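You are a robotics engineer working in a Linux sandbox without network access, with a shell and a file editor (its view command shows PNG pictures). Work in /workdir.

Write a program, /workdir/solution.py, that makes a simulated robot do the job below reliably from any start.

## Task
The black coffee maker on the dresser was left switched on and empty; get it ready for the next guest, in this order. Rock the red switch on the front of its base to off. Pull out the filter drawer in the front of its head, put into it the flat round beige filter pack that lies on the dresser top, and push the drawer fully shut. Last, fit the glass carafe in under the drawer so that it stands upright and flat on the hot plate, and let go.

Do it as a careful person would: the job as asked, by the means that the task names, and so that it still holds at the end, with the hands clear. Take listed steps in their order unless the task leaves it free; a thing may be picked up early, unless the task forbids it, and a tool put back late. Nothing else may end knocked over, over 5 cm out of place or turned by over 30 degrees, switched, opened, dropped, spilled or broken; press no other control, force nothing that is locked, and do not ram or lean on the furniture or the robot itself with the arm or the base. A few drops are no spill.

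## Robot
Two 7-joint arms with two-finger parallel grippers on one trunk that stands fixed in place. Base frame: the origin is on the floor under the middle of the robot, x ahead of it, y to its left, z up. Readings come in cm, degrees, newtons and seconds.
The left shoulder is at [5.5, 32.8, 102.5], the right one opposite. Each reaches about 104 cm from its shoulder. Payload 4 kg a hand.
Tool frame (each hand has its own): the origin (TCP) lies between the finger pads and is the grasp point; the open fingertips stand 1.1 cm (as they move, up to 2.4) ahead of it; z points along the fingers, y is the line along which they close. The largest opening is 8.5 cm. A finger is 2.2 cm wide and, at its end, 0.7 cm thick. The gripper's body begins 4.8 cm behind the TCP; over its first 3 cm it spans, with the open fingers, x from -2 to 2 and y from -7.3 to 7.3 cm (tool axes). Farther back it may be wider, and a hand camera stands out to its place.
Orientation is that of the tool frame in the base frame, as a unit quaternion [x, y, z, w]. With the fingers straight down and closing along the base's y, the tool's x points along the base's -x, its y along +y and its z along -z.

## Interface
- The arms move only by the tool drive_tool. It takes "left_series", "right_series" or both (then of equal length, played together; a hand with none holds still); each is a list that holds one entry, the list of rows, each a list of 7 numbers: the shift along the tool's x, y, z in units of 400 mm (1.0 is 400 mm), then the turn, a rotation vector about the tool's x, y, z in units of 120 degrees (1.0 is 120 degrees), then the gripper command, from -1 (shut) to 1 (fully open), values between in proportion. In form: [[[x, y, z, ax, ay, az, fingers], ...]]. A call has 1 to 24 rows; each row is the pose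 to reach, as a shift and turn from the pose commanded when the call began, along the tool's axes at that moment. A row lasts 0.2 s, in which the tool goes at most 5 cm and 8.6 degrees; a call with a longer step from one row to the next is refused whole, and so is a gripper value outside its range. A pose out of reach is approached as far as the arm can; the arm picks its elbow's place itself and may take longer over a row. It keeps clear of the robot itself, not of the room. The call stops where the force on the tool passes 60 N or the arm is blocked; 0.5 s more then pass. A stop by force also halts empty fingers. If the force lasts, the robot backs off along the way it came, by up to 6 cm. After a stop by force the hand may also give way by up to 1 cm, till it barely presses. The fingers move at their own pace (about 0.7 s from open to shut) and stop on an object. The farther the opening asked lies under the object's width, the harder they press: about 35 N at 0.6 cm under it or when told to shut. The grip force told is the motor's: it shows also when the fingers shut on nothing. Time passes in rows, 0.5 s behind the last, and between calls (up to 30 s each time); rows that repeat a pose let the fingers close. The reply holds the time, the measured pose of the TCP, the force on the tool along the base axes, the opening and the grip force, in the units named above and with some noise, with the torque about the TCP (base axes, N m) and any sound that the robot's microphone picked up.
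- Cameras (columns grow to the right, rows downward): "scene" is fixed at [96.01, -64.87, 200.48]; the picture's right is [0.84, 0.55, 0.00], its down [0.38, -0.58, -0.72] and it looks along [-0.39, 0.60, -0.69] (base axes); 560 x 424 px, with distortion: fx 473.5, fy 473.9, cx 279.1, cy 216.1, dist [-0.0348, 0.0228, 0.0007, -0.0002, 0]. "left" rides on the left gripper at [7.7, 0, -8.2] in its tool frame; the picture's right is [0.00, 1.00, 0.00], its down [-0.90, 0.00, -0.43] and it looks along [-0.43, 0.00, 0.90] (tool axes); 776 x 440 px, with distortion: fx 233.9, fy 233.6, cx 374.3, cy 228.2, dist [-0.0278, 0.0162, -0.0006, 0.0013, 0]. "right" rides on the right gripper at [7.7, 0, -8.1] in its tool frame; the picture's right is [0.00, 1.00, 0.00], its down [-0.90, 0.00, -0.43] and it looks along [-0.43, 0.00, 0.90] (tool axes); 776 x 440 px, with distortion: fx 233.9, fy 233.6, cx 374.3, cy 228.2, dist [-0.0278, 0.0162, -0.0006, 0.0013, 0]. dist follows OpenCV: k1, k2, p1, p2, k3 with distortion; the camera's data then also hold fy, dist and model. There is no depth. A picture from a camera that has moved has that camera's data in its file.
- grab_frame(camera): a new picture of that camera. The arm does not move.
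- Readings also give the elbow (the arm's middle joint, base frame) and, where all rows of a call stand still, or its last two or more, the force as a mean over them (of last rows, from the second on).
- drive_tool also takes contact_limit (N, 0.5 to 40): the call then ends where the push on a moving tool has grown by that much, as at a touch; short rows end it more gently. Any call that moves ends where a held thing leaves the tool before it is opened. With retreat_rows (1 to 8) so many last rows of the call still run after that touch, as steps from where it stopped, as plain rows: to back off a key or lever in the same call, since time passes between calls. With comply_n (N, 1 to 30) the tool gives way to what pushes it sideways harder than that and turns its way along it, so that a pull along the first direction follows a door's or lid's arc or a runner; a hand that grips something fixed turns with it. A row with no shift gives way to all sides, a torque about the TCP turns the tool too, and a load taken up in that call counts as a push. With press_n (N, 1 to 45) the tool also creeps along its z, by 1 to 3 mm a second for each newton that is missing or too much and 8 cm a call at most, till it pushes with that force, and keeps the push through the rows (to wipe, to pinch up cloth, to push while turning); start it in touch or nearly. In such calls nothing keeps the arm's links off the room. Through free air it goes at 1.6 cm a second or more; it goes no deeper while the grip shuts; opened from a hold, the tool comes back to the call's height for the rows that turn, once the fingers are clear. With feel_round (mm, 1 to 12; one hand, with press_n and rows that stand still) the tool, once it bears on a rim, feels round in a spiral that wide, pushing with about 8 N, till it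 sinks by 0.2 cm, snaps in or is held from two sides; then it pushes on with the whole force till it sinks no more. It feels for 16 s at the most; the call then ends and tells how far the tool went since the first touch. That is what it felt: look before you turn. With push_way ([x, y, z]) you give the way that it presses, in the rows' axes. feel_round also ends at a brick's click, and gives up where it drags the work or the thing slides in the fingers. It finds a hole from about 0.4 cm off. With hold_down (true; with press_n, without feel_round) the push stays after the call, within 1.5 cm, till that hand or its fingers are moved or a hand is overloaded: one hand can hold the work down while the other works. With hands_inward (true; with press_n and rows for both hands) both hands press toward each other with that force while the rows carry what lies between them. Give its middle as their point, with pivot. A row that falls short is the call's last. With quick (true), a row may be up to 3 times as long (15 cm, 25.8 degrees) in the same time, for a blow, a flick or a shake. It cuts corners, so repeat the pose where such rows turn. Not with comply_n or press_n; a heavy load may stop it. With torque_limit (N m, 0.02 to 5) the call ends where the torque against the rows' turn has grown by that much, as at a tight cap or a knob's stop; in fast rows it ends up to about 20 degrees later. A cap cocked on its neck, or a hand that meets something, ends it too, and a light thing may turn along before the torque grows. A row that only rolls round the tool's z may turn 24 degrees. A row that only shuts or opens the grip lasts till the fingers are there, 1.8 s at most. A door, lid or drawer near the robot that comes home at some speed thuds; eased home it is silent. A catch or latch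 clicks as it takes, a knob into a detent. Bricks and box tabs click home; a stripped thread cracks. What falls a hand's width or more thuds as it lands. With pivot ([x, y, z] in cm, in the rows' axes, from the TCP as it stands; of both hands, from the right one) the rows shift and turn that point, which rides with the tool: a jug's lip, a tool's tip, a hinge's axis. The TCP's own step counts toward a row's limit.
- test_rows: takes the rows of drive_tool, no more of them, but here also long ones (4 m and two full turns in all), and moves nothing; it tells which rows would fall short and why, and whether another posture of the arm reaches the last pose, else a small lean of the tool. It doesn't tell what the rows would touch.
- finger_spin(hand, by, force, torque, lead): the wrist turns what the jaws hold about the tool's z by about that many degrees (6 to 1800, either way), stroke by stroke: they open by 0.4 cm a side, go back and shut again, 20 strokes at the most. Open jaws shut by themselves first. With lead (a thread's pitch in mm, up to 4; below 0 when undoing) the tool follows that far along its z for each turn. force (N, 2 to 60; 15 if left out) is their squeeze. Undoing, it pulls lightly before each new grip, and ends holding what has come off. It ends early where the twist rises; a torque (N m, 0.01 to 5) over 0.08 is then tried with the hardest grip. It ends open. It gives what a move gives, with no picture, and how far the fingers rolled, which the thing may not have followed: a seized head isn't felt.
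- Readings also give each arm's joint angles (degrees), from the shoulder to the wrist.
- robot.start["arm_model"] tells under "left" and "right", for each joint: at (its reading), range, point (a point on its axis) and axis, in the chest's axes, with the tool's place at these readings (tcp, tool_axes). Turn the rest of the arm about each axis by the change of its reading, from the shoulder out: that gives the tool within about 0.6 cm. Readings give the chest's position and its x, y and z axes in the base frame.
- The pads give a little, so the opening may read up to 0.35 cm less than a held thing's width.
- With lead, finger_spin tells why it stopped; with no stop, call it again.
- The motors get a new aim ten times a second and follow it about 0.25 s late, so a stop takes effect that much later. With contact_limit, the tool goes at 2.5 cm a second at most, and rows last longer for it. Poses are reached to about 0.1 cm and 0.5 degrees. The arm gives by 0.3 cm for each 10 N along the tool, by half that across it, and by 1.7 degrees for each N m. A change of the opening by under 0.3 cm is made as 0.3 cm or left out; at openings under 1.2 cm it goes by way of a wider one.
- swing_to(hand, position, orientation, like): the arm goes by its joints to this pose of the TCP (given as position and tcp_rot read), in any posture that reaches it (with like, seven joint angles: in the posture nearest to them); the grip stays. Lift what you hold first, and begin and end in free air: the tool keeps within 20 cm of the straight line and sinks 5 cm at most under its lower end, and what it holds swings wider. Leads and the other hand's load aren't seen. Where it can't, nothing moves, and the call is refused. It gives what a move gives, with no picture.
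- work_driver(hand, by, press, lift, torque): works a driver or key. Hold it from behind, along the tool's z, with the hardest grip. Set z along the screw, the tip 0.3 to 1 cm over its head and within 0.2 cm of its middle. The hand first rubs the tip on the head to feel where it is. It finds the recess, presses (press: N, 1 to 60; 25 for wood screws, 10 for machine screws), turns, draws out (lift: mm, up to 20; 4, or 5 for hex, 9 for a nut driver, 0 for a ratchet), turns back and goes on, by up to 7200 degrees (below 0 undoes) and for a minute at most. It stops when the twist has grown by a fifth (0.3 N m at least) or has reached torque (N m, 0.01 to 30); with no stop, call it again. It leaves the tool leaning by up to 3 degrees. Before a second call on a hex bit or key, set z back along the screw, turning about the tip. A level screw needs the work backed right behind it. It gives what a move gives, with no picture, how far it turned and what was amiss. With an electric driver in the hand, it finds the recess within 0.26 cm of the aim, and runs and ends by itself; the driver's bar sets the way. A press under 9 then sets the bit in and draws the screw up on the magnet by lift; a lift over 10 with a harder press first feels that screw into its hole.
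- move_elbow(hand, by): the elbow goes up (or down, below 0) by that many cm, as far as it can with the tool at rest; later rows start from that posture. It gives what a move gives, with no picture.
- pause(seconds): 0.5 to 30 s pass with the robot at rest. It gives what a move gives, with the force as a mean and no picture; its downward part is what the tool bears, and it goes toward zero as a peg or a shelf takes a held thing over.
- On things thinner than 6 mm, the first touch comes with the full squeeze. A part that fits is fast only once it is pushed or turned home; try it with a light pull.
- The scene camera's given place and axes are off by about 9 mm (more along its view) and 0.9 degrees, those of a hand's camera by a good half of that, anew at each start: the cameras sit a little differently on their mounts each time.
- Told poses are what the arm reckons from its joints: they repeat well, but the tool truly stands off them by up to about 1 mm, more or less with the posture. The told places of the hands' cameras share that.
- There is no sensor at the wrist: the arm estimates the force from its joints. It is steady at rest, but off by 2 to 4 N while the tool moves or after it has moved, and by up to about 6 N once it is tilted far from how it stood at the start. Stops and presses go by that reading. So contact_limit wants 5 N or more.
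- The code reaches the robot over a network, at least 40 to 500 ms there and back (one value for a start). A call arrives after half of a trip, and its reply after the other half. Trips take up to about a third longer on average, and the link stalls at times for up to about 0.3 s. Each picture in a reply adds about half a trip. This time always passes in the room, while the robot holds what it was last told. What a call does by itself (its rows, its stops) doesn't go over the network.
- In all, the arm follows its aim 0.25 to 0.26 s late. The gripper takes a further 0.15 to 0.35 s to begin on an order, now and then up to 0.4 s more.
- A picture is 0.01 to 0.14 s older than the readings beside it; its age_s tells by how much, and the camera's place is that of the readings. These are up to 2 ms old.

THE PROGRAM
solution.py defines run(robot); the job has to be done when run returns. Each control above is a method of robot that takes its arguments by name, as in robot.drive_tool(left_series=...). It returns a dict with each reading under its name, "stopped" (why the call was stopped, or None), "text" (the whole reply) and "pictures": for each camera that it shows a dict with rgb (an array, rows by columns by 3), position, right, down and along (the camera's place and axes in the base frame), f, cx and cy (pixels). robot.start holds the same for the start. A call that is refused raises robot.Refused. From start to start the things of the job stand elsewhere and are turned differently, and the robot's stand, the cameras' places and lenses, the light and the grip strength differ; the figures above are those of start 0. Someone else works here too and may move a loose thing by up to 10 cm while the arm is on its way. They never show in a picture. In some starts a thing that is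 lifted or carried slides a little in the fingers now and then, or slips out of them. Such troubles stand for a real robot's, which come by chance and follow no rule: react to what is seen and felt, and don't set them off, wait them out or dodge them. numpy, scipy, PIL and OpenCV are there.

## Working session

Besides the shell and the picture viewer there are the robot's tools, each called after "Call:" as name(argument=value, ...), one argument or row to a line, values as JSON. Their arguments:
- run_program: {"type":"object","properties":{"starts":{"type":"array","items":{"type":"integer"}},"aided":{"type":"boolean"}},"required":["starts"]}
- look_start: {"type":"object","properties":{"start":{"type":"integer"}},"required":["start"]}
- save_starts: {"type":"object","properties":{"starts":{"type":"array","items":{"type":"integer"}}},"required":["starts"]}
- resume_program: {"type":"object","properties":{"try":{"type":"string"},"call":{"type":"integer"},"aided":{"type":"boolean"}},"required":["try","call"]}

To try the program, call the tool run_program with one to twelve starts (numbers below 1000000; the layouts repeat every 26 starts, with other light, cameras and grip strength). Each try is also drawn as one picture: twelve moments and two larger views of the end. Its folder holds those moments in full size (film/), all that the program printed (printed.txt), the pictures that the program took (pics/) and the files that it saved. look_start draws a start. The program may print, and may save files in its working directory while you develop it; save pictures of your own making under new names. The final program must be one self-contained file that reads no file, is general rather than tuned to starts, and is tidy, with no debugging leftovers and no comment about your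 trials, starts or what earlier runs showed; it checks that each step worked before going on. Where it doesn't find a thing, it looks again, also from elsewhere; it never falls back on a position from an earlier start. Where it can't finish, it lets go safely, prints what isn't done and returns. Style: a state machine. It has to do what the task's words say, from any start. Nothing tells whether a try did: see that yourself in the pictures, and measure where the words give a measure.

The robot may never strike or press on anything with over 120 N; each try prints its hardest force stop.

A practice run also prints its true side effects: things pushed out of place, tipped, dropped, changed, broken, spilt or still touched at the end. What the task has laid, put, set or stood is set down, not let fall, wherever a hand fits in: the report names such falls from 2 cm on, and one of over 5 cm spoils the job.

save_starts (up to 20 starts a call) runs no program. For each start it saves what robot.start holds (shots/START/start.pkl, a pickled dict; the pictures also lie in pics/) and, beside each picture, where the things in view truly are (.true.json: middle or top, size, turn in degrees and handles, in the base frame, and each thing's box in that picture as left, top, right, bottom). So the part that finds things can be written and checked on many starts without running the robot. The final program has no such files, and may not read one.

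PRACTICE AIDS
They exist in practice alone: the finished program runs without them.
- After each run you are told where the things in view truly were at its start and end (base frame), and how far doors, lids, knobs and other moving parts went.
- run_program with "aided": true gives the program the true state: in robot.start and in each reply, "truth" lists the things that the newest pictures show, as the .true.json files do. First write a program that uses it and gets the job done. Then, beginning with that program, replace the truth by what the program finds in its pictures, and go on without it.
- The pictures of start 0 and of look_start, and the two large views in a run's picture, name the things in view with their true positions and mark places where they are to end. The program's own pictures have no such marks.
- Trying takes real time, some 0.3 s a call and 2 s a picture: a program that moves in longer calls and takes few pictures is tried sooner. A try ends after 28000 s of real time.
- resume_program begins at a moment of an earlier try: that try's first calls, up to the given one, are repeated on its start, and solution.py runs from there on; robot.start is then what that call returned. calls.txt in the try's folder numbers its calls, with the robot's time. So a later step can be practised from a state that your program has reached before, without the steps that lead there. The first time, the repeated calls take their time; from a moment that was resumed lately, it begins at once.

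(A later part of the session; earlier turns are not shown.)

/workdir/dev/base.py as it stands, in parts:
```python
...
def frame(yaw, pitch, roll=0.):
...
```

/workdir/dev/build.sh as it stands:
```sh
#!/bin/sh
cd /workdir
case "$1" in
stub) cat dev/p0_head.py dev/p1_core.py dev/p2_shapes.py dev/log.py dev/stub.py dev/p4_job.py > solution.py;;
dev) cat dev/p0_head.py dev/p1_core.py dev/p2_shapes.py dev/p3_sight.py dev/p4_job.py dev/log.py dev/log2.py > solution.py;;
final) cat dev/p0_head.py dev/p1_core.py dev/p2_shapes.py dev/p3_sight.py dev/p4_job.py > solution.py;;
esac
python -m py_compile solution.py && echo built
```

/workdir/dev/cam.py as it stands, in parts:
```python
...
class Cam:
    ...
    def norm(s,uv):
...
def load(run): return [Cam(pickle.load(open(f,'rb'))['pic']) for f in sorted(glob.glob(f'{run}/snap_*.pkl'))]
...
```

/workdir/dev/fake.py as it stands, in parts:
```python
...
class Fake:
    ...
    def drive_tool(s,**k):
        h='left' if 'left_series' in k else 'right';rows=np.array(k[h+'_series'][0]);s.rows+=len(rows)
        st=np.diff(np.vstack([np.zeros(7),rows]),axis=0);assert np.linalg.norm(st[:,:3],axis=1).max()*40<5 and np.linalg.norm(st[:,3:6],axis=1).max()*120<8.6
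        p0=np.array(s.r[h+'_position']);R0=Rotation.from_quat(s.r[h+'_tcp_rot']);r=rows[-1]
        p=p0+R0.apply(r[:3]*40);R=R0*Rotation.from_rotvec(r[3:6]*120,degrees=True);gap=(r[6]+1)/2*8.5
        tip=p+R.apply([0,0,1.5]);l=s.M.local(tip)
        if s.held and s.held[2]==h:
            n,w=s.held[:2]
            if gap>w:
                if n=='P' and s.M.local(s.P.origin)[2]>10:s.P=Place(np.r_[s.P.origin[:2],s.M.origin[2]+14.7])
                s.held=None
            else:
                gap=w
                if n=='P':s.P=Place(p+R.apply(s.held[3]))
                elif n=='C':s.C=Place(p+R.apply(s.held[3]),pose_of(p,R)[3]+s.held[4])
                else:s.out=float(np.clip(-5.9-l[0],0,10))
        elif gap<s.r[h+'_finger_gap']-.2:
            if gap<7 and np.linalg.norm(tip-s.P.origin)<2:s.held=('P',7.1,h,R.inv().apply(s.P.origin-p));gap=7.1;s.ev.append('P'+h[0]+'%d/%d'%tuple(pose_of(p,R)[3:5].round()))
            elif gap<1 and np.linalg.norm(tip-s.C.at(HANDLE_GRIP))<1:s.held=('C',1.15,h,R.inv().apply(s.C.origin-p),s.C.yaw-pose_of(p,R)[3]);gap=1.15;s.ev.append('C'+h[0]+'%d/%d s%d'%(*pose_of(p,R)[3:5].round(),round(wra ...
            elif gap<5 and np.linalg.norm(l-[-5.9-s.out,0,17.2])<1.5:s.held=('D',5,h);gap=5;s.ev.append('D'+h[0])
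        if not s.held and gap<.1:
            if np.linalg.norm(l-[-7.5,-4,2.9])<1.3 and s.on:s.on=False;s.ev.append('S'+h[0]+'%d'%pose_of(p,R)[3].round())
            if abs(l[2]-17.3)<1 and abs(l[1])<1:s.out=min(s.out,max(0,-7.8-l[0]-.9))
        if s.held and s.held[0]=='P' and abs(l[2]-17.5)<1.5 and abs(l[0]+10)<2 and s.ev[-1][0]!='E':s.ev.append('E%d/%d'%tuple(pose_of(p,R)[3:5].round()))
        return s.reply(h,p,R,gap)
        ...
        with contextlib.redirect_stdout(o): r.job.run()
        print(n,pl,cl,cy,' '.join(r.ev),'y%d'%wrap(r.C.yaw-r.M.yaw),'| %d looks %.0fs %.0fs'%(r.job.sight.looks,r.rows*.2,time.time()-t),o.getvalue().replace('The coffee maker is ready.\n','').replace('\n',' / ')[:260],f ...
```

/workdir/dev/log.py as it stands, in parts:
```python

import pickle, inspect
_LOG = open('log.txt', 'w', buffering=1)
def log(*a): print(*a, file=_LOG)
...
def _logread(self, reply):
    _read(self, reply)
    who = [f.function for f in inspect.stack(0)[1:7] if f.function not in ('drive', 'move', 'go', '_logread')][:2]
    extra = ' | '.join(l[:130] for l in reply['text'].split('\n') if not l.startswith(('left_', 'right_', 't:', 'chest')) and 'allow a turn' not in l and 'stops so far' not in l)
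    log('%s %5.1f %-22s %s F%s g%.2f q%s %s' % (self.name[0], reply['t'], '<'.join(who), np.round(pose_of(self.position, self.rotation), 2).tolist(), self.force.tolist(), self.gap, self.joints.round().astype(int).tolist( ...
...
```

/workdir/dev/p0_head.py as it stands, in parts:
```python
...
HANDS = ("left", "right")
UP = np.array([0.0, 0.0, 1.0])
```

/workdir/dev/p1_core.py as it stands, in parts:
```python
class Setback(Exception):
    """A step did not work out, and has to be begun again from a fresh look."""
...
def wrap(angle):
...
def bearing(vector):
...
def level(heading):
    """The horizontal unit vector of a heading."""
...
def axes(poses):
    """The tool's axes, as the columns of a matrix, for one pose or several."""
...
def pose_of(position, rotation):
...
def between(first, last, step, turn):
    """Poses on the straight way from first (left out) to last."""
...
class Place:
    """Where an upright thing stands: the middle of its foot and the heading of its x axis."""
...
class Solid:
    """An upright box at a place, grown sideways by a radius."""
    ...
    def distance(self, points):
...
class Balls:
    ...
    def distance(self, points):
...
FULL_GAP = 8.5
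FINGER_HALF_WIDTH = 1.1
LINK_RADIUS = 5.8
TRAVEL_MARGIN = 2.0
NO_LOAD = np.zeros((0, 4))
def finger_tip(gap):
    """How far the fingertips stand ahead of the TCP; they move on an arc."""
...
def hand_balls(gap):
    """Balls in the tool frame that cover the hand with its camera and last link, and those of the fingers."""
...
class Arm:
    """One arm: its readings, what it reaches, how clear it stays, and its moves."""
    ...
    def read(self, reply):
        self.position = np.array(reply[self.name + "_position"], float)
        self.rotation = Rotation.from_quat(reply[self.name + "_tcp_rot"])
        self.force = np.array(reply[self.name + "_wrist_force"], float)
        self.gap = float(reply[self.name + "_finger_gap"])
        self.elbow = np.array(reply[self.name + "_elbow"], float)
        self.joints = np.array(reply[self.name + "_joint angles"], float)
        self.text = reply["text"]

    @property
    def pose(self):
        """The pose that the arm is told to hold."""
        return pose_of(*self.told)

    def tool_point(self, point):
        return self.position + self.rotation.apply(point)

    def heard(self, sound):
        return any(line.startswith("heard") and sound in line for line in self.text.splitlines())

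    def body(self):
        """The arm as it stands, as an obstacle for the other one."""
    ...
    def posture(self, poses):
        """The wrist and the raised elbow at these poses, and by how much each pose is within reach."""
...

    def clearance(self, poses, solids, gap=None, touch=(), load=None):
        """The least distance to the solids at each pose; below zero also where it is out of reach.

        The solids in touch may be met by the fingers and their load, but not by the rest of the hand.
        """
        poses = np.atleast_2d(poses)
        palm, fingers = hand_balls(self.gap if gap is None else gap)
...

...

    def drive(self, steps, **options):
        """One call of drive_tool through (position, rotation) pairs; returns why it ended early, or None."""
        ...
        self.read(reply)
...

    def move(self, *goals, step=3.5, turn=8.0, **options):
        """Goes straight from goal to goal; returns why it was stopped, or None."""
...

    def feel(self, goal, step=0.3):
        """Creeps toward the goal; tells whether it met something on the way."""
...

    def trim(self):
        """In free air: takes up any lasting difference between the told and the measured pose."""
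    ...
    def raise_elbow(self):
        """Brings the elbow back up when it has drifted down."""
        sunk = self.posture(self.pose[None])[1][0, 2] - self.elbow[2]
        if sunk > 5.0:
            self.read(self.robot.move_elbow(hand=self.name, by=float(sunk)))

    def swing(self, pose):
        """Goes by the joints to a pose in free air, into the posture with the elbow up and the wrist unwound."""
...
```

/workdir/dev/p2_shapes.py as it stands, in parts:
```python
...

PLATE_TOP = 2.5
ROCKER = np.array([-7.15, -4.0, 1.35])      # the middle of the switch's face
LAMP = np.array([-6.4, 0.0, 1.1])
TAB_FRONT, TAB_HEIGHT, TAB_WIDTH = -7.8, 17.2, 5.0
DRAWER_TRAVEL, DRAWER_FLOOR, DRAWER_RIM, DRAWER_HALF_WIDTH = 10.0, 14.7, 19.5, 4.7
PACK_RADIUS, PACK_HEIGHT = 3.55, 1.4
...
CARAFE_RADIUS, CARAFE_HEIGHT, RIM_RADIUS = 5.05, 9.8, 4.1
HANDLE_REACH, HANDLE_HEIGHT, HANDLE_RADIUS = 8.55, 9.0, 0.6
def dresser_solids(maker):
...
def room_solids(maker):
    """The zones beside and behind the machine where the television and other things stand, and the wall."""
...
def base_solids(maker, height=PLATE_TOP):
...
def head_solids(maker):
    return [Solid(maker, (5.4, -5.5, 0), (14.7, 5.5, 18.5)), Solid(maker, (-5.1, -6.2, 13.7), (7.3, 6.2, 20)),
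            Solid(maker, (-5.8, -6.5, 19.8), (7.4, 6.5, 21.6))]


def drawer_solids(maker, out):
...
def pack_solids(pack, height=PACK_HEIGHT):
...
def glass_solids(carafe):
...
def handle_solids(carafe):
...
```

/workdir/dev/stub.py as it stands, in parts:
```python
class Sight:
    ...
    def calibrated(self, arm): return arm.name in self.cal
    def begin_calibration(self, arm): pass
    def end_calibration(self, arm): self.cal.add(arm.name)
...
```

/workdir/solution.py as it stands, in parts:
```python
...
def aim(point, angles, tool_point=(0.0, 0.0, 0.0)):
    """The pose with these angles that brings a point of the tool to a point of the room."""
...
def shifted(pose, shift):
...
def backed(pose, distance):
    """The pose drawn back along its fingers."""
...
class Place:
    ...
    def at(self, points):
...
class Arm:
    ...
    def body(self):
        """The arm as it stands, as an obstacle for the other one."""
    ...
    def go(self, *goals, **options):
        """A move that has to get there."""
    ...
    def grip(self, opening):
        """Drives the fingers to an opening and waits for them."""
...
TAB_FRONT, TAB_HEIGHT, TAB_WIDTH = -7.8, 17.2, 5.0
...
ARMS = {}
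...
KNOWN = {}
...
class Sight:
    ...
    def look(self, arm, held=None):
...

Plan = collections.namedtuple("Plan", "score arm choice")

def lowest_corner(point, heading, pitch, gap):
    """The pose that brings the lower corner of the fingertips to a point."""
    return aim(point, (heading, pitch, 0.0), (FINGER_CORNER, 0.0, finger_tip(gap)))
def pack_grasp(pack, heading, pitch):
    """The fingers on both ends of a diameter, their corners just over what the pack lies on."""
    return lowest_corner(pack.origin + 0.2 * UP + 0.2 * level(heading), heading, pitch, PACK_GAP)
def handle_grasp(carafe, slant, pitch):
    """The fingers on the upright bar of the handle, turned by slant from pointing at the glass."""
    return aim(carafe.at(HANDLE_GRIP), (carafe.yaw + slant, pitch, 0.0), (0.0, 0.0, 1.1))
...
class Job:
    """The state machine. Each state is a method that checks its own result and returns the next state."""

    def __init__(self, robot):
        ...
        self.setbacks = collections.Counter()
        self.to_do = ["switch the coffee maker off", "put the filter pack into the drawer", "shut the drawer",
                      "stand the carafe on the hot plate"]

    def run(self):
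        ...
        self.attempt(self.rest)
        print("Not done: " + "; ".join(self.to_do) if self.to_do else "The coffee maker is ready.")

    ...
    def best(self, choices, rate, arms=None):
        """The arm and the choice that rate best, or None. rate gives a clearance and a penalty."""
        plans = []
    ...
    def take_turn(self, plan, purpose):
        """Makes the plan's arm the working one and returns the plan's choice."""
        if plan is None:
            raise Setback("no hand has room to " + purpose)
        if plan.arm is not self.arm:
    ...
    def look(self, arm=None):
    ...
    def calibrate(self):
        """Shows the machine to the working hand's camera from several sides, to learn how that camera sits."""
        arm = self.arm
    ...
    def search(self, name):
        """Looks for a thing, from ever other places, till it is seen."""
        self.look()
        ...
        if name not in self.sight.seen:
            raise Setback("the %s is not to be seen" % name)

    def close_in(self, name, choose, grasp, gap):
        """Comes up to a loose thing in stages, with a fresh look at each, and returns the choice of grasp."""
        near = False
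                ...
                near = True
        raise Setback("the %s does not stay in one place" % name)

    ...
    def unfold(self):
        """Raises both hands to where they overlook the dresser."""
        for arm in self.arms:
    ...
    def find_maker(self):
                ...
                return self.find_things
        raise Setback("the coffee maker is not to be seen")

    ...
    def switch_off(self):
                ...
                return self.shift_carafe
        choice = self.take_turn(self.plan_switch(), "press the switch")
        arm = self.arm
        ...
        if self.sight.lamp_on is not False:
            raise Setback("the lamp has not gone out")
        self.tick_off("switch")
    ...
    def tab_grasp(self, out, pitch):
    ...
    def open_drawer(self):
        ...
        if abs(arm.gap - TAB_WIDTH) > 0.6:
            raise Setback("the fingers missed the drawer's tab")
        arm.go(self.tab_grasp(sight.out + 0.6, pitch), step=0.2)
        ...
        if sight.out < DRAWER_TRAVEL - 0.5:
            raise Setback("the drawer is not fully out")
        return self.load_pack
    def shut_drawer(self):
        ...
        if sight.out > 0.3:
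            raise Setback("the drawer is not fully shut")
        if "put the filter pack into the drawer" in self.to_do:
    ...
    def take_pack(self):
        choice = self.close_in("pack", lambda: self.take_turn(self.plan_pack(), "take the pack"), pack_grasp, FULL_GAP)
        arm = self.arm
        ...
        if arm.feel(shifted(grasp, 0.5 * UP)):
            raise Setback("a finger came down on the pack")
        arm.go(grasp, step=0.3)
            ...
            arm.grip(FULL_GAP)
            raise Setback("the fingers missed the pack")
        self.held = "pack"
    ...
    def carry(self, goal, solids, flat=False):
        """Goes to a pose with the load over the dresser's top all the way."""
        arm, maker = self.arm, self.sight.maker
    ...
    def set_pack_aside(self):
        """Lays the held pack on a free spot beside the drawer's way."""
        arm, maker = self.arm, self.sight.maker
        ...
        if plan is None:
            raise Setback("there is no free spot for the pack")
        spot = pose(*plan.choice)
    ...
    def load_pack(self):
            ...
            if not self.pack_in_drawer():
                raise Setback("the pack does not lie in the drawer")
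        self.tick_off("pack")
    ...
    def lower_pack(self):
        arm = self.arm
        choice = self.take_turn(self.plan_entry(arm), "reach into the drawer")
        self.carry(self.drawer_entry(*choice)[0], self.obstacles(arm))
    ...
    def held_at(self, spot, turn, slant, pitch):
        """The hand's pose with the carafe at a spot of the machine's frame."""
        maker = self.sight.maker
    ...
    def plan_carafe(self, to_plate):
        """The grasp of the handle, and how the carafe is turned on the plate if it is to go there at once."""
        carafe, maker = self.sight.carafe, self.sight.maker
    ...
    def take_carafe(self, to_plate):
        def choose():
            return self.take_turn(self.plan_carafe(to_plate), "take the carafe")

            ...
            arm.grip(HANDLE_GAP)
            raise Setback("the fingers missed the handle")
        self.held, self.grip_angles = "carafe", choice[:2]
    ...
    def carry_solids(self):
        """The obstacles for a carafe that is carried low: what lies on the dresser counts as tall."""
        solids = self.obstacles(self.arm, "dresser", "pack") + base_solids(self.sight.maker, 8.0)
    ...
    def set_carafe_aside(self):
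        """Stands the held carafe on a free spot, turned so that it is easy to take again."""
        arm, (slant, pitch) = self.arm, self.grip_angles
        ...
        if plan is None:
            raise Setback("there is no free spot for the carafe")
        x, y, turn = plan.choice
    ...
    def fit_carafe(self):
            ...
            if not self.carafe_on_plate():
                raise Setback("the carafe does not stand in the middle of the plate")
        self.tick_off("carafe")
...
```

```bash
cd /workdir && grep -v TRUTH runs/013_start0/log.txt | awk '/take_carafe/{f=1} f' | head -12 | sed 's/  */ /g' | cut -c1-210; echo; grep -v TRUTH runs/013_start10/log.txt | grep shut_drawer | head -8 | sed 's/  */ /g'| cut -c1-130; echo; grep -h "raise_elbow\|stopped" runs/013_*/log.txt | sed 's/  */ /g' | cut -c1-250; python dev/sheet.py $(ls runs/013_start0/snap_*fit_carafe.pkl | head -2) $(ls runs/013_start0/snap_*lower_pack.pkl | head -2) -c 2 -s .85
```

```text
r 133.0 take_carafe<fit_carafe [72.3, -32.83, 122.33, 30.91, 22.0, -0.01] F[0.2, -3.6, -0.2] g3.44 q[2, 20, 31, 87, -84, 58, 94] e[21, -33, 142] 
r 135.7 take_carafe<fit_carafe [74.73, -31.42, 121.23, 30.91, 22.0, -0.01] F[-0.9, -2.3, -2.0] g3.44 q[3, 23, 30, 85, -85, 56, 94] e[23, -33, 141] 
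r 137.6 grip<take_carafe [74.61, -31.46, 121.21, 31.04, 21.77, 0.21] F[-0.7, -1.2, -2.2] g1.20 q[3, 23, 30, 85, -85, 56, 94] e[23, -33, 141] 
r 139.3 lift_carafe<fit_carafe [74.66, -31.47, 122.97, 30.94, 22.09, 0.02] F[-0.2, -2.9, -4.8] g1.20 q[4, 23, 31, 82, -83, 56, 90] e[22, -33, 141] 
r 145.3 carry<fit_carafe [59.21, 1.83, 122.83, -19.65, 22.18, 0.05] F[0.9, -3.5, 0.1] g1.20 q[91, 70, 123, 71, -48, 65, -26] e[7, 7, 116] 
r 147.1 fit_carafe<run [59.18, 1.79, 124.95, -19.72, 22.19, 0.12] F[-0.5, -2.1, -1.7] g1.20 q[90, 68, 124, 68, -47, 67, -27] e[8, 6, 118] 
r 150.6 fit_carafe<run [73.49, 1.92, 125.13, -19.73, 22.12, 0.13] F[-5.2, -2.3, 1.2] g1.20 q[67, 66, 117, 41, -52, 70, -35] e[22, 2, 119] 
r 152.5 feel<set_carafe_down [73.49, 1.83, 124.89, -19.63, 21.61, 0.57] F[-4.0, -1.7, 1.9] g1.20 q[68, 66, 117, 43, -52, 68, -35] e[22, 2, 119] stopped in row 5 (right hand): the force on the tool changed by as
r 154.3 grip<release [73.63, 1.84, 124.86, -19.81, 21.86, 0.07] F[0.0, -1.6, 0.3] g3.44 q[68, 66, 116, 42, -52, 69, -35] e[22, 2, 119] 
r 156.2 set_carafe_down<fit_carafe [68.42, 3.75, 127.13, -19.81, 21.86, 0.07] F[-0.1, -1.2, -0.8] g3.44 q[74, 64, 118, 44, -48, 72, -35] e[18, 3, 120] 
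r 159.6 travel<close_in [64.19, 3.61, 131.19, -3.27, 22.57, -0.65] F[0.5, -2.8, -0.4] g3.44 q[86, 56, 116, 64, -55, 58, -9] e[10, 2, 126] 
r 164.2 raise_elbow<travel [64.22, 3.57, 131.19, -3.51, 22.57, -0.62] F[-0.5, -3.6, 0.0] g3.44 q[69, 25, 30, 63, 44, 53, -63] e[13, -16, 140] 

l 98.6 travel<shut_drawer [47.7, 1.49, 133.03, -0.34, 19.79, -0.06] F[-4.9, 1.0, -2.8] g0.00 q[80, 3, 12, 89, 69, 68, -84] e[7, 31
l 100.1 shut_drawer<run [52.23, 1.56, 133.0, 0.1, 19.95, 0.1] F[-2.1, 1.2, -2.9] g0.00 q[81, 6, 22, 86, 65, 60, -80] e[7, 29, 144]
l 103.7 shut_drawer<run [61.7, 1.61, 133.05, 0.0, 19.95, 0.0] F[-9.4, 0.0, -1.4] g0.00 q[68, 14, 25, 77, 56, 48, -70] e[10, 24, 14
l 106.0 shut_drawer<run [63.12, 1.62, 133.05, 0.17, 19.95, 0.03] F[-7.7, 1.4, -2.2] g0.00 q[66, 15, 25, 75, 54, 46, -68] e[11, 23,
l 107.8 shut_drawer<run [56.74, 1.53, 132.97, 0.1, 19.95, 0.1] F[-1.6, 2.5, -2.2] g0.00 q[74, 9, 23, 82, 62, 54, -75] e[8, 26, 144
l 113.9 travel<shut_drawer [58.19, 1.4, 133.03, 0.89, 20.2, -0.09] F[-3.3, 2.0, -5.3] g0.00 q[81, 12, 36, 80, 56, 51, -72] e[8, 24
l 115.4 shut_drawer<run [62.64, 1.51, 132.97, 0.79, 20.05, -0.19] F[-3.7, 0.9, -4.1] g0.00 q[74, 16, 35, 75, 50, 46, -67] e[10, 22
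l 117.8 shut_drawer<run [67.99, 1.55, 133.08, 0.79, 19.95, -0.19] F[-8.2, 1.0, -2.2] g0.00 q[64, 21, 33, 68, 42, 42, -59] e[13, 19

l 97.6 raise_elbow<travel [57.67, 1.51, 133.0, -0.14, 20.11, 0.14] F[-0.9, 0.8, 1.1] g0.00 q[96, 13, 54, 82, 51, 46, -68] e[6, 23, 143] 
r 152.5 feel<set_carafe_down [73.49, 1.83, 124.89, -19.63, 21.61, 0.57] F[-4.0, -1.7, 1.9] g1.20 q[68, 66, 117, 43, -52, 68, -35] e[22, 2, 119] stopped in row 5 (right hand): the force on the tool changed by as much as was asked; the commanded pose n
r 164.2 raise_elbow<travel [64.22, 3.57, 131.19, -3.51, 22.57, -0.62] F[-0.5, -3.6, 0.0] g3.44 q[69, 25, 30, 63, 44, 53, -63] e[13, -16, 140] 
r 184.0 feel<set_carafe_down [81.93, 2.47, 124.63, 17.06, 21.2, 0.46] F[-0.2, -2.2, -2.0] g1.15 q[29, 35, 1, 58, 30, 22, -33] e[27, -22, 137] stopped in row 6 (right hand): the force on the tool changed by as much as was asked; the commanded pose now
r 229.2 raise_elbow<travel [41.46, -32.86, 145.97, 15.08, 24.79, 0.07] F[-0.9, -2.2, -0.7] g3.36 q[-10, -23, 11, 78, -31, 69, 33] e[-10, -31, 141] 
r 148.1 raise_elbow<travel [72.41, -33.54, 130.74, 67.92, 14.15, -0.07] F[-1.8, -2.0, -0.6] g3.46 q[-35, 52, -38, 26, -46, 91, 73] e[32, -52, 129] 
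r 87.3 raise_elbow<travel [46.4, -37.02, 133.01, -44.91, 20.01, 0.01] F[-3.0, -3.1, -1.1] g0.00 q[-23, -12, -48, 98, 60, 71, -82] e[-3, -30, 144] 
r 102.1 raise_elbow<travel [45.74, -51.85, 136.97, 0.11, 30.0, 0.11] F[-0.5, -1.1, -0.3] g0.00 q[-13, -13, 30, 85, -36, 63, 48] e[-3, -32, 144] 
r 110.4 raise_elbow<travel [20.59, -51.92, 131.55, -33.0, 31.99, -0.06] F[-0.5, -3.5, -1.8] g3.40 q[-109, -33, 11, 104, -52, 97, 73] e[13, -12, 138] 
r 60.3 raise_elbow<travel [65.79, -23.18, 123.48, 89.08, 21.9, 0.05] F[-0.6, -1.4, 2.4] g3.44 q[-25, 50, -29, 34, -47, 101, 85] e[35, -47, 130] 
l 128.3 raise_elbow<travel [59.2, 9.71, 131.47, -19.87, 29.96, 0.08] F[2.0, -2.4, 3.6] g8.52 q[127, 6, 111, 87, -12, 35, 7] e[4, 28, 144] 
l 166.7 raise_elbow<travel [57.78, 2.08, 133.0, -1.13, 20.11, 0.13] F[0.6, -0.1, 2.3] g0.00 q[101, 12, 61, 83, 48, 44, -66] e[5, 23, 143] 
```

View /workdir/pics/v.png

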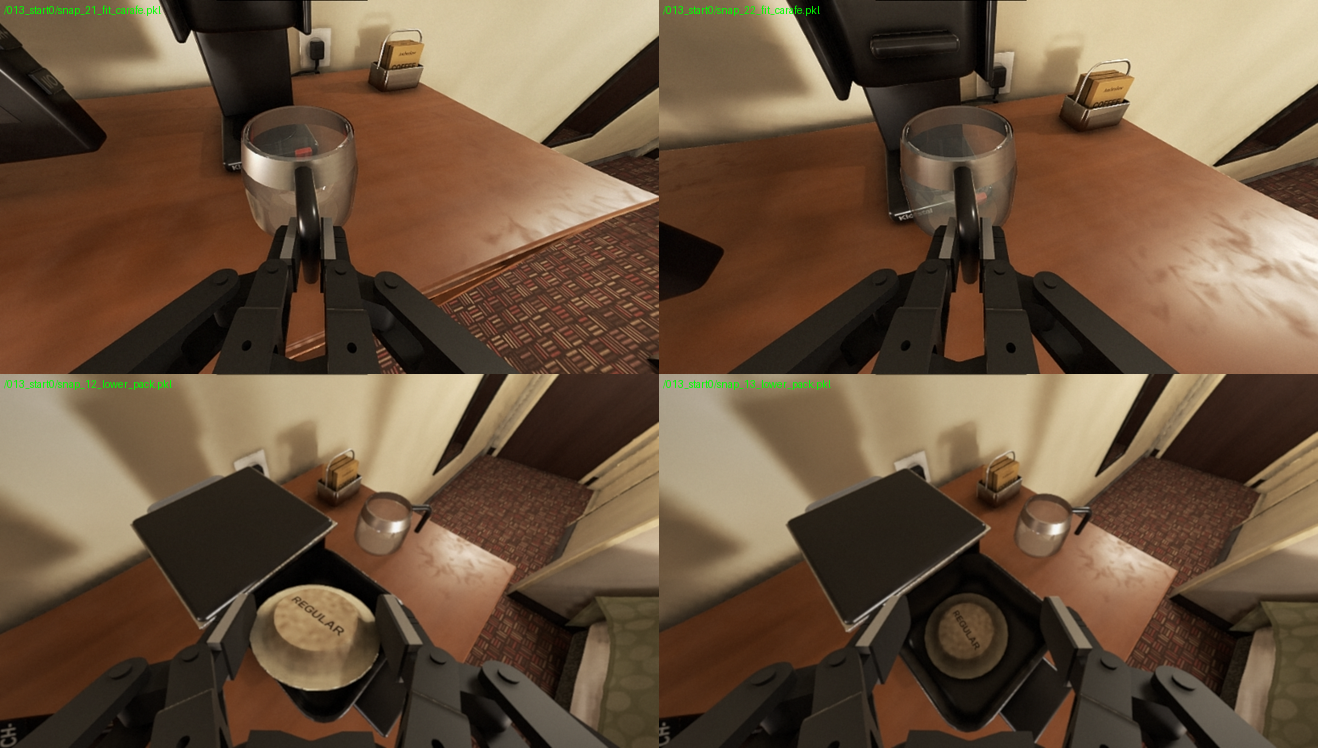

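```bash
cd /workdir && grep -n "98\.\|100\." runs/013_start10/calls.txt | head -4; cat > dev/e8.py <<'EOF'
def run(robot):
    J = Job(robot); a = J.arm; ARMS['left'] = a; a.opening = 0
    for x in J.arms: J.rest_bodies[x.name] = x.body()
    J.look(); S = J.sight; x0 = S.maker.origin.copy()
    def say(tag):
        J.look(); print(tag, 'm %.1f %.1f yaw %.0f tilt %s out %.1f' % (*(S.maker.origin - x0)[:2], S.maker.yaw, KNOWN['coffee maker']['tilt'] if 'coffee maker' in KNOWN else '?', S.out), a.force)
    for step, sink, pitch in ((.7, 0, 20), (.25, 0, 20), (.7, .1, 20), (.4, .1, 12)):
        M = S.maker
        pose = lambda out: aim(M.at([TAB_FRONT - out, 0, TAB_HEIGHT + sink * (out - 5)]), (M.yaw, pitch, 0), (0, 0, 2.4))
        a.go(pose(12)); a.go(pose(10.5)); print('--', step, sink, pitch, a.force)
        for out in (8.5, 7, 5.5):
            a.go(pose(out), step=step); say('push %.1f' % out)
        a.go(shifted(a.pose, [-5, 0, 0])); a.grip(7); J.look()
        a.go(J.tab_grasp(S.out + 4, pitch)); a.go(J.tab_grasp(S.out, pitch)); a.grip(0)
        back = (S.maker.origin - x0)[0]
        a.go(J.tab_grasp(10.1 + max(back, 0), pitch), step=.5); say('pulled')
        a.grip(7); a.go(backed(a.pose, 5)); a.grip(0); J.look()
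EOF
dev/build.sh stub; cat dev/e8.py >> solution.py
```

```text
56:56 98.6 s drive_tool
57:57 98.7 s grab_frame
58:58 100.1 s drive_tool
built
```

Call:
resume_program(
  try="013_start10",
  call=56,
  aided=true,
)

```text
start 10: the program ran to its end; ended at 186 s after 81 calls; force stops 0; side effects: none; picture: runs/014_start10/film.png
truly, at the start (base frame, cm): coffee maker switch middle [66.2, -2.5, 116.3], turned to 12.0 degrees (shut -12.0, open 12.0); coffee maker filter drawer middle [72.1, 1.5, 131.1], slid to 0.0 (shut 0.0, open 10.0); regular coffee filter pack middle [59.2, 11.2, 115.7], turned -173.0 degrees; coffee carafe middle [70.6, -21.1, 119.9], turned 148.0 degrees; coffee maker hot plate top [72.8, 1.5, 117.5], turned -90.0 degrees; top dresser drawer middle [62.3, 46.3, 90.7], slid to 0.0 (shut 0.0, open 35.2); television power key middle [71.4, 19.6, 126.0], slid to -0.0 (shut 0.0, open 0.2); television channel up key middle [71.4, 19.6, 129.0], slid to -0.0 (shut 0.0, open 0.2); television channel down key middle [71.4, 19.6, 132.0], slid to -0.0 (shut 0.0, open 0.2); television volume up key middle [71.4, 19.6, 135.0], slid to -0.0 (shut 0.0, open 0.2); television volume down key middle [71.4, 19.6, 138.0], slid to -0.0 (shut 0.0, open 0.2)
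truly, at the end (base frame, cm): coffee maker switch middle [63.6, -2.5, 116.2], turned to -12.0 degrees (shut -12.0, open 12.0); coffee maker filter drawer middle [61.9, 1.6, 131.1], slid to 7.68 (shut 0.0, open 10.0); regular coffee filter pack middle [62.9, 1.5, 130.4], turned 166.0 degrees; coffee carafe middle [70.6, -21.1, 119.9], turned 148.0 degrees; coffee maker hot plate top [70.3, 1.4, 117.5], turned -91.0 degrees; coffee maker middle [74.5, 1.3, 125.8], turned -91.0 degrees; television volume up key middle [71.4, 19.6, 135.0], slid to -0.0 (shut 0.0, open 0.2); television channel down key middle [71.4, 19.6, 132.0], slid to -0.0 (shut 0.0, open 0.2); television volume down key middle [71.4, 19.6, 138.0], slid to -0.0 (shut 0.0, open 0.2); television channel up key middle [71.4, 19.6, 129.0], slid to -0.0 (shut 0.0, open 0.2); television power key middle [71.4, 19.6, 126.0], slid to -0.0 (shut 0.0, open 0.2); coffee maker water tank middle [81.2, 1.2, 125.2], turned -91.0 degrees
truly, parts that move: coffee maker switch turns from -12 (shut) to 12 (open) degrees: 12 at the start, -12 to 12 on the way, -12 at the end; coffee maker filter drawer slides from 0 (shut) to 100 (open) mm: 0 at the start, 0 to 100 on the way, 76.8 at the end; top dresser drawer slides from 0 (shut) to 352 (open) mm: 0 at the start, 0 to 0 on the way, 0 at the end; television power key slides from 0 (shut) to 2 (open) mm: -0 at the start, -0 to -0 on the way, -0 at the end; television channel up key slides from 0 (shut) to 2 (open) mm: -0 at the start, -0 to -0 on the way, -0 at the end; television channel down key slides from 0 (shut) to 2 (open) mm: -0 at the start, -0 to -0 on the way, -0 at the end; television volume up key slides from 0 (shut) to 2 (open) mm: -0 at the start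, -0 to -0 on the way, -0 at the end; television volume down key slides from 0 (shut) to 2 (open) mm: -0 at the start, -0 to -0 on the way, -0 at the end
-- 0.7 0 20 [-4.2  2.  -3.9]
push 8.5 m 1.3 0.0 yaw 0 tilt 0 out 9.8 [-9.3  1.  -2.6]
push 7.0 m 1.5 0.0 yaw 0 tilt 0 out 8.6 [-9.   0.2 -1.2]
push 5.5 m 2.7 0.1 yaw 0 tilt 0 out 8.1 [-5.8  1.   0.3]
pulled m -2.0 0.1 yaw 0 tilt 0 out 8.1 [-2.   1.  -3.1]
-- 0.25 0 20 [-4.2 -0.1 -2.5]
push 8.5 m -2.0 0.1 yaw 0 tilt 0 out 8.1 [-3.3  1.2 -3.8]
push 7.0 m -0.9 0.0 yaw 0 tilt 0 out 8.1 [-9.   1.   0.5]
push 5.5 m 0.3 0.0 yaw 0 tilt 0 out 7.8 [-8.3  3.  -2.1]
pulled m -2.2 -0.1 yaw 0 tilt 0 out 7.8 [ 1.2  2.8 -3.1]
-- 0.7 0.1 20 [-4.2  1.4 -3.5]
push 8.5 m -2.2 -0.1 yaw 0 tilt 0 out 7.8 [-3.7  0.8 -1.5]
push 7.0 m -1.5 -0.1 yaw 0 tilt 0 out 7.8 [-6.3  2.1 -1.9]
push 5.5 m 0.0 -0.1 yaw -1 tilt 0 out 7.8 [-5.   0.3 -1. ]
pulled m -2.2 0.0 yaw -1 tilt 0 out 7.8 [ 0.2  3.2 -2.8]
-- 0.4 0.1 12 [-4.9  0.8 -3.9]
push 8.5 m -2.2 0.0 yaw -1 tilt 0 out 7.8 [-2.9  1.7 -2.5]
push 7.0 m -1.5 -0.1 yaw -1 tilt 0 out 7.8 [-7.1  0.5 -2.2]
push 5.5 m -0.1 -0.1 yaw -1 tilt 0 out 7.7 [-8.3  1.4 -1.6]
pulled m -2.5 -0.1 yaw -1 tilt 0 out 7.7 [ 0.3  4.4 -2.7]
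```

```bash
cd /workdir && python - <<'EOF'
s=open('dev/p1_core.py').read()
a=s.index('    def clearance(self'); b=s.index('    def drive(self')
s=s[:a]+'''    def distances(self, poses, solids, gap=None, touch=(), load=None):
        """For each pose, the distance to each solid and, last, the reach that is to spare.

        The solids in touch may be met by the fingers and their load, but not by the rest of the hand.
        """
        poses = np.atleast_2d(poses)
        palm, fingers = hand_balls(self.gap if gap is None else gap)
        balls = np.vstack([palm, fingers, self.load if load is None else load])
        wrist, elbow, spare = self.posture(poses)
        links = [wrist + (elbow - wrist) * share for share in (0.0, 0.25, 0.5, 0.75, 1.0)]
        links += [elbow + (self.shoulder - elbow) * share for share in (0.2, 0.4, 0.6)]
        hand = poses[:, None, :3] + np.einsum("nij,kj->nki", axes(poses), balls[:, :3])
        centres = np.concatenate([np.stack(links, 1), hand], axis=1)
        radii, rest = np.r_[np.full(len(links), LINK_RADIUS), balls[:, 3]], len(links) + len(palm)
        return np.column_stack([(solid.distance(centres) - radii).min(1) for solid in solids]
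                               + [(solid.distance(centres[:, :rest]) - radii[:rest]).min(1) for solid in touch]
                               + [np.where(spare < 0.0, spare - 5.0, 99.0)])

    def clearance(self, poses, solids, **shape):
        """The least distance to the solids on the straight ways through these poses; below zero if out of reach."""
        poses = np.atleast_2d(poses)
        steps = [poses[0]] + [between(a, b, 1.5, 5.0) for a, b in zip(poses, poses[1:])]
        return self.distances(np.vstack(steps), solids, **shape).min()

    def route(self, goal, solids, flat=False, allowed=None):
        """Waypoints to the goal that keep clear of the solids, found on a small roadmap.

        A flat way keeps the height and the lean of its ends; allowed sorts out other waypoints.
        """
        start, rng = self.pose, np.random.default_rng(0)
        line = start + rng.uniform(0.0, 1.0, (700, 1)) * (goal - start)
        spread = rng.normal(0.0, 1.0, (700, 6)) * rng.uniform(0.3, 1.6, (700, 1))
        exits = [shifted(end, up * UP - back * level(end[3] + aside)) for end in (start, goal)
                 for back, aside, up in ((0, 0, 4), (0, 0, 10), (5, 0, 0), (12, 0, 0), (5, 0, 4), (10, 0, 8),
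                                         (16, 0, 12), (6, 70, 2), (6, -70, 2)) if not (flat and up)]
        spots = np.vstack([exits, line + spread * ([8, 8, 0, 18, 0, 0] if flat else [9, 9, 7, 15, 8, 0])])
        if allowed:
            spots = spots[allowed(spots)]
        nodes = np.vstack([start, goal, spots[self.distances(spots, solids).min(1) > TRAVEL_MARGIN][:110]])
        for gain in (0.25, 0.06):
            way = self.shortest_way(nodes, solids, gain)
            if way:
                return way
        raise Setback("the %s hand has no free way" % self.name)

    def shortest_way(self, nodes, solids, gain):
        """From the first node to the second. Where an end is close to a solid, the way has to gain on it per cm."""
        room = self.distances(nodes, solids) - 0.2
        scaled = nodes * [1, 1, 1, 0.25, 0.25, 0.15]
        length = np.linalg.norm(scaled[:, None] - scaled[None], axis=2) + 3.0
        queue, came_from = [(0.0, 0.0, 0, 0)], {}
        while queue and 1 not in came_from:
            _, cost, node, parent = heapq.heappop(queue)
            if node in came_from:
                continue
            steps = between(nodes[parent], nodes[node], 1.2, 4.0)
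            needed = np.min([room[end] + gain * np.linalg.norm(steps[:, :3] - nodes[end, :3], axis=1)[:, None]
                             for end in (parent, node)], axis=0)
            if node and np.any(self.distances(steps, solids) < np.minimum(needed, TRAVEL_MARGIN - 0.2)):
                continue
            came_from[node] = parent
            for other in set(range(len(nodes))) - set(came_from):
                total = cost + length[node, other]
                heapq.heappush(queue, (total + (other != 1) * length[other, 1], total, other, node))
        way = [1] if 1 in came_from else []
        while way and came_from[way[-1]]:
            way.append(came_from[way[-1]])
        return [nodes[node] for node in reversed(way)]

'''+s[b:]
s=s.replace('''    def feel(self''','''    def follow(self, way, **pace):
        """Goes along a route piece by piece, keeping the elbow up."""
        for goal in way:
            for pose in between(self.pose, goal, 24.0, 55.0):
                self.go(pose, **pace)
                self.raise_elbow()
        self.trim()

    def hold_down(self, force):
        """Presses straight down on what the fingers are just over, and stays so."""
        down = self.told[1].inv().apply(-UP)
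        self.drive([self.told] * 8, press_n=force, push_way=down.tolist(), hold_down=True)
        self.told = self.position, self.rotation

    def feel(self''')
s=s.replace("if sunk > 5.0:","if sunk > 7.0:")
s=s.replace("            self.read(self.robot.move_elbow(hand=self.name, by=float(sunk)))\n","            self.read(self.robot.move_elbow(hand=self.name, by=float(sunk)))\n")
open('dev/p1_core.py','w').write(s)

s=open('dev/p2_shapes.py').read()
s=s.replace("PLATE_TOP = 2.5\n","PLATE_TOP, MAKER_TOP = 2.5, 21.6\n").replace("(7.4, 6.5, 21.6)","(7.4, 6.5, MAKER_TOP)")
open('dev/p2_shapes.py','w').write(s)
EOF
cat > dev/p4_job.py <<'EOF'


# ---------------------------------------------------------------- the job

STAND_OFF = 6.0                         # the hand looks from this far back before it closes in
LEAST_CLEARANCE = 0.15
PACK_GAP, TAB_GAP, HANDLE_GAP = 2.0 * PACK_RADIUS, 7.0, 3.4
HANDLE_GRIP = np.array([-HANDLE_REACH, 0.0, 5.8])
CARRY_LIFT, ENTRY_LIFT, ENTRY_X = 1.7, PLATE_TOP + 1.1, -14.5
SETBACKS_PER_STEP, MOST_STEPS = 6, 70
SWITCH, LOAD, SHUT, FIT = ("switch the coffee maker off", "put the filter pack into the drawer",
                           "shut the drawer", "stand the carafe on the hot plate")

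Plan = collections.namedtuple("Plan", "score arm choice")


def lowest_corner(point, heading, pitch, gap):
    """The pose that brings the lower corner of the fingertips to a point."""
    return aim(point, (heading, pitch, 0.0), (-FINGER_HALF_WIDTH, 0.0, finger_tip(gap)))


def pack_grasp(pack, heading, pitch):
    """The fingers on both ends of a diameter, their corners just over what the pack lies on."""
    return lowest_corner(pack.origin + 0.15 * UP + 0.2 * level(heading), heading, pitch, PACK_GAP)


def handle_grasp(carafe, slant, pitch):
    """The fingers on the upright bar of the handle, turned by slant from pointing at the glass."""
    return aim(carafe.at(HANDLE_GRIP), (wrap(carafe.yaw + slant), pitch, 0.0), (0.0, 0.0, 1.1))


def load_balls(pose, centres, radius):
    """Balls round points of the room, as a load of the tool at this pose."""
    local = (np.atleast_2d(centres) - pose[:3]) @ axes(pose)
    return np.column_stack([local, np.full(len(local), radius)])


class Job:
    """The state machine. Each state is a method that checks its own result and returns the next state."""

    def __init__(self, robot):
        self.robot, self.sight = robot, Sight(robot)
        self.arms = [Arm(robot, name) for name in HANDS]
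        self.arm = self.arms[0]                 # the one at work; the other rests or steadies the machine
        self.rest_bodies, self.steadying = {}, False
        self.held, self.grip_angles = None, None
        self.setbacks = collections.Counter()
        self.to_do = [SWITCH, LOAD, SHUT, FIT]

    def run(self):
        state = self.unfold
        for _ in range(MOST_STEPS):
            try:
                state = state()
            except (Setback, self.robot.Refused) as trouble:
                print("%s: %s" % (state.__name__, trouble))
                self.setbacks[state.__name__] += 1
                self.attempt(self.let_go)
                if self.setbacks[state.__name__] > SETBACKS_PER_STEP:
                    break
            if state is None:
                break
        self.attempt(self.let_go)
        self.attempt(self.rest)
        print("Not done: " + "; ".join(self.to_do) if self.to_do else "The coffee maker is ready.")

    def attempt(self, action):
        try:
            action()
        except (Setback, self.robot.Refused) as trouble:
            print("%s: %s" % (action.__name__, trouble))

    def done(self, step):
        """Ticks a step off and returns the state for the next."""
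        self.to_do.remove(step)
        return self.next_step()

    def next_step(self):
        states = {SWITCH: self.switch_off, LOAD: self.load_pack, SHUT: self.shut_drawer, FIT: self.fit_carafe}
        return states[self.to_do[0]] if self.to_do else None

    # ------------------------------------------------------------ getting about

    def other(self, arm):
        return self.arms[1 - self.arms.index(arm)]

    def solids(self, out=None):
        sight = self.sight
        solids = collections.defaultdict(list)
        if sight.maker:
            solids.update(dresser=dresser_solids(sight.maker), room=room_solids(sight.maker),
                          base=base_solids(sight.maker), head=head_solids(sight.maker),
                          drawer=drawer_solids(sight.maker, sight.out if out is None else out))
        if sight.pack and self.held != "pack":
            solids.update(pack=pack_solids(sight.pack))
        if sight.carafe and self.held != "carafe":
            solids.update(glass=glass_solids(sight.carafe), handle=handle_solids(sight.carafe))
        return solids

    def only(self, *names):
        solids = self.solids()
        return [solid for name in names for solid in solids[name]]

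    def obstacles(self, arm, *left_out, out=None):
        """What an arm has to mind when its turn comes, but for the named solids."""
        other = self.other(arm)
        body = other.body() if arm is self.arm else self.rest_bodies[other.name]
        return [body] + [solid for name, solids in self.solids(out).items() if name not in left_out for solid in solids]

    def best(self, choices, rate, arms=None):
        """The arm and the choice that rate best, or None. rate gives a clearance and a penalty."""
        plans = []
        for arm, choice in itertools.product(arms or self.arms, choices):
            clearance, penalty = rate(arm, *choice)
            if clearance > LEAST_CLEARANCE:
                plans.append(Plan(min(clearance, 1.5) - penalty - 0.4 * (arm is not self.arm), arm, choice))
        return max(plans, key=lambda plan: plan.score, default=None)

    def take_turn(self, plan, purpose):
        """Makes the plan's arm the working one and returns the plan's choice."""
        if plan is None:
            raise Setback("no hand has room to " + purpose)
        if plan.arm is not self.arm:
            self.rest()
            self.arm = plan.arm
        if not self.sight.calibrated(self.arm):
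            self.calibrate()
        return plan.choice

    def travel(self, goal, gap=None, arm=None):
        """Sets the fingers and goes to a pose through free air."""
        arm = arm or self.arm
        if gap is not None and abs(gap - arm.opening) > 0.1:
            arm.grip(gap)
        arm.follow(arm.route(goal, [self.other(arm).body()] + self.only(*self.solids())))

    def carry(self, goal, solids, flat=False):
        """Goes to a pose with the load over the dresser's top all the way."""
        arm, maker = self.arm, self.sight.maker

        def over_top(poses):
            spots = maker.local(poses[:, :3] + axes(poses) @ arm.load[:, :3].mean(0))
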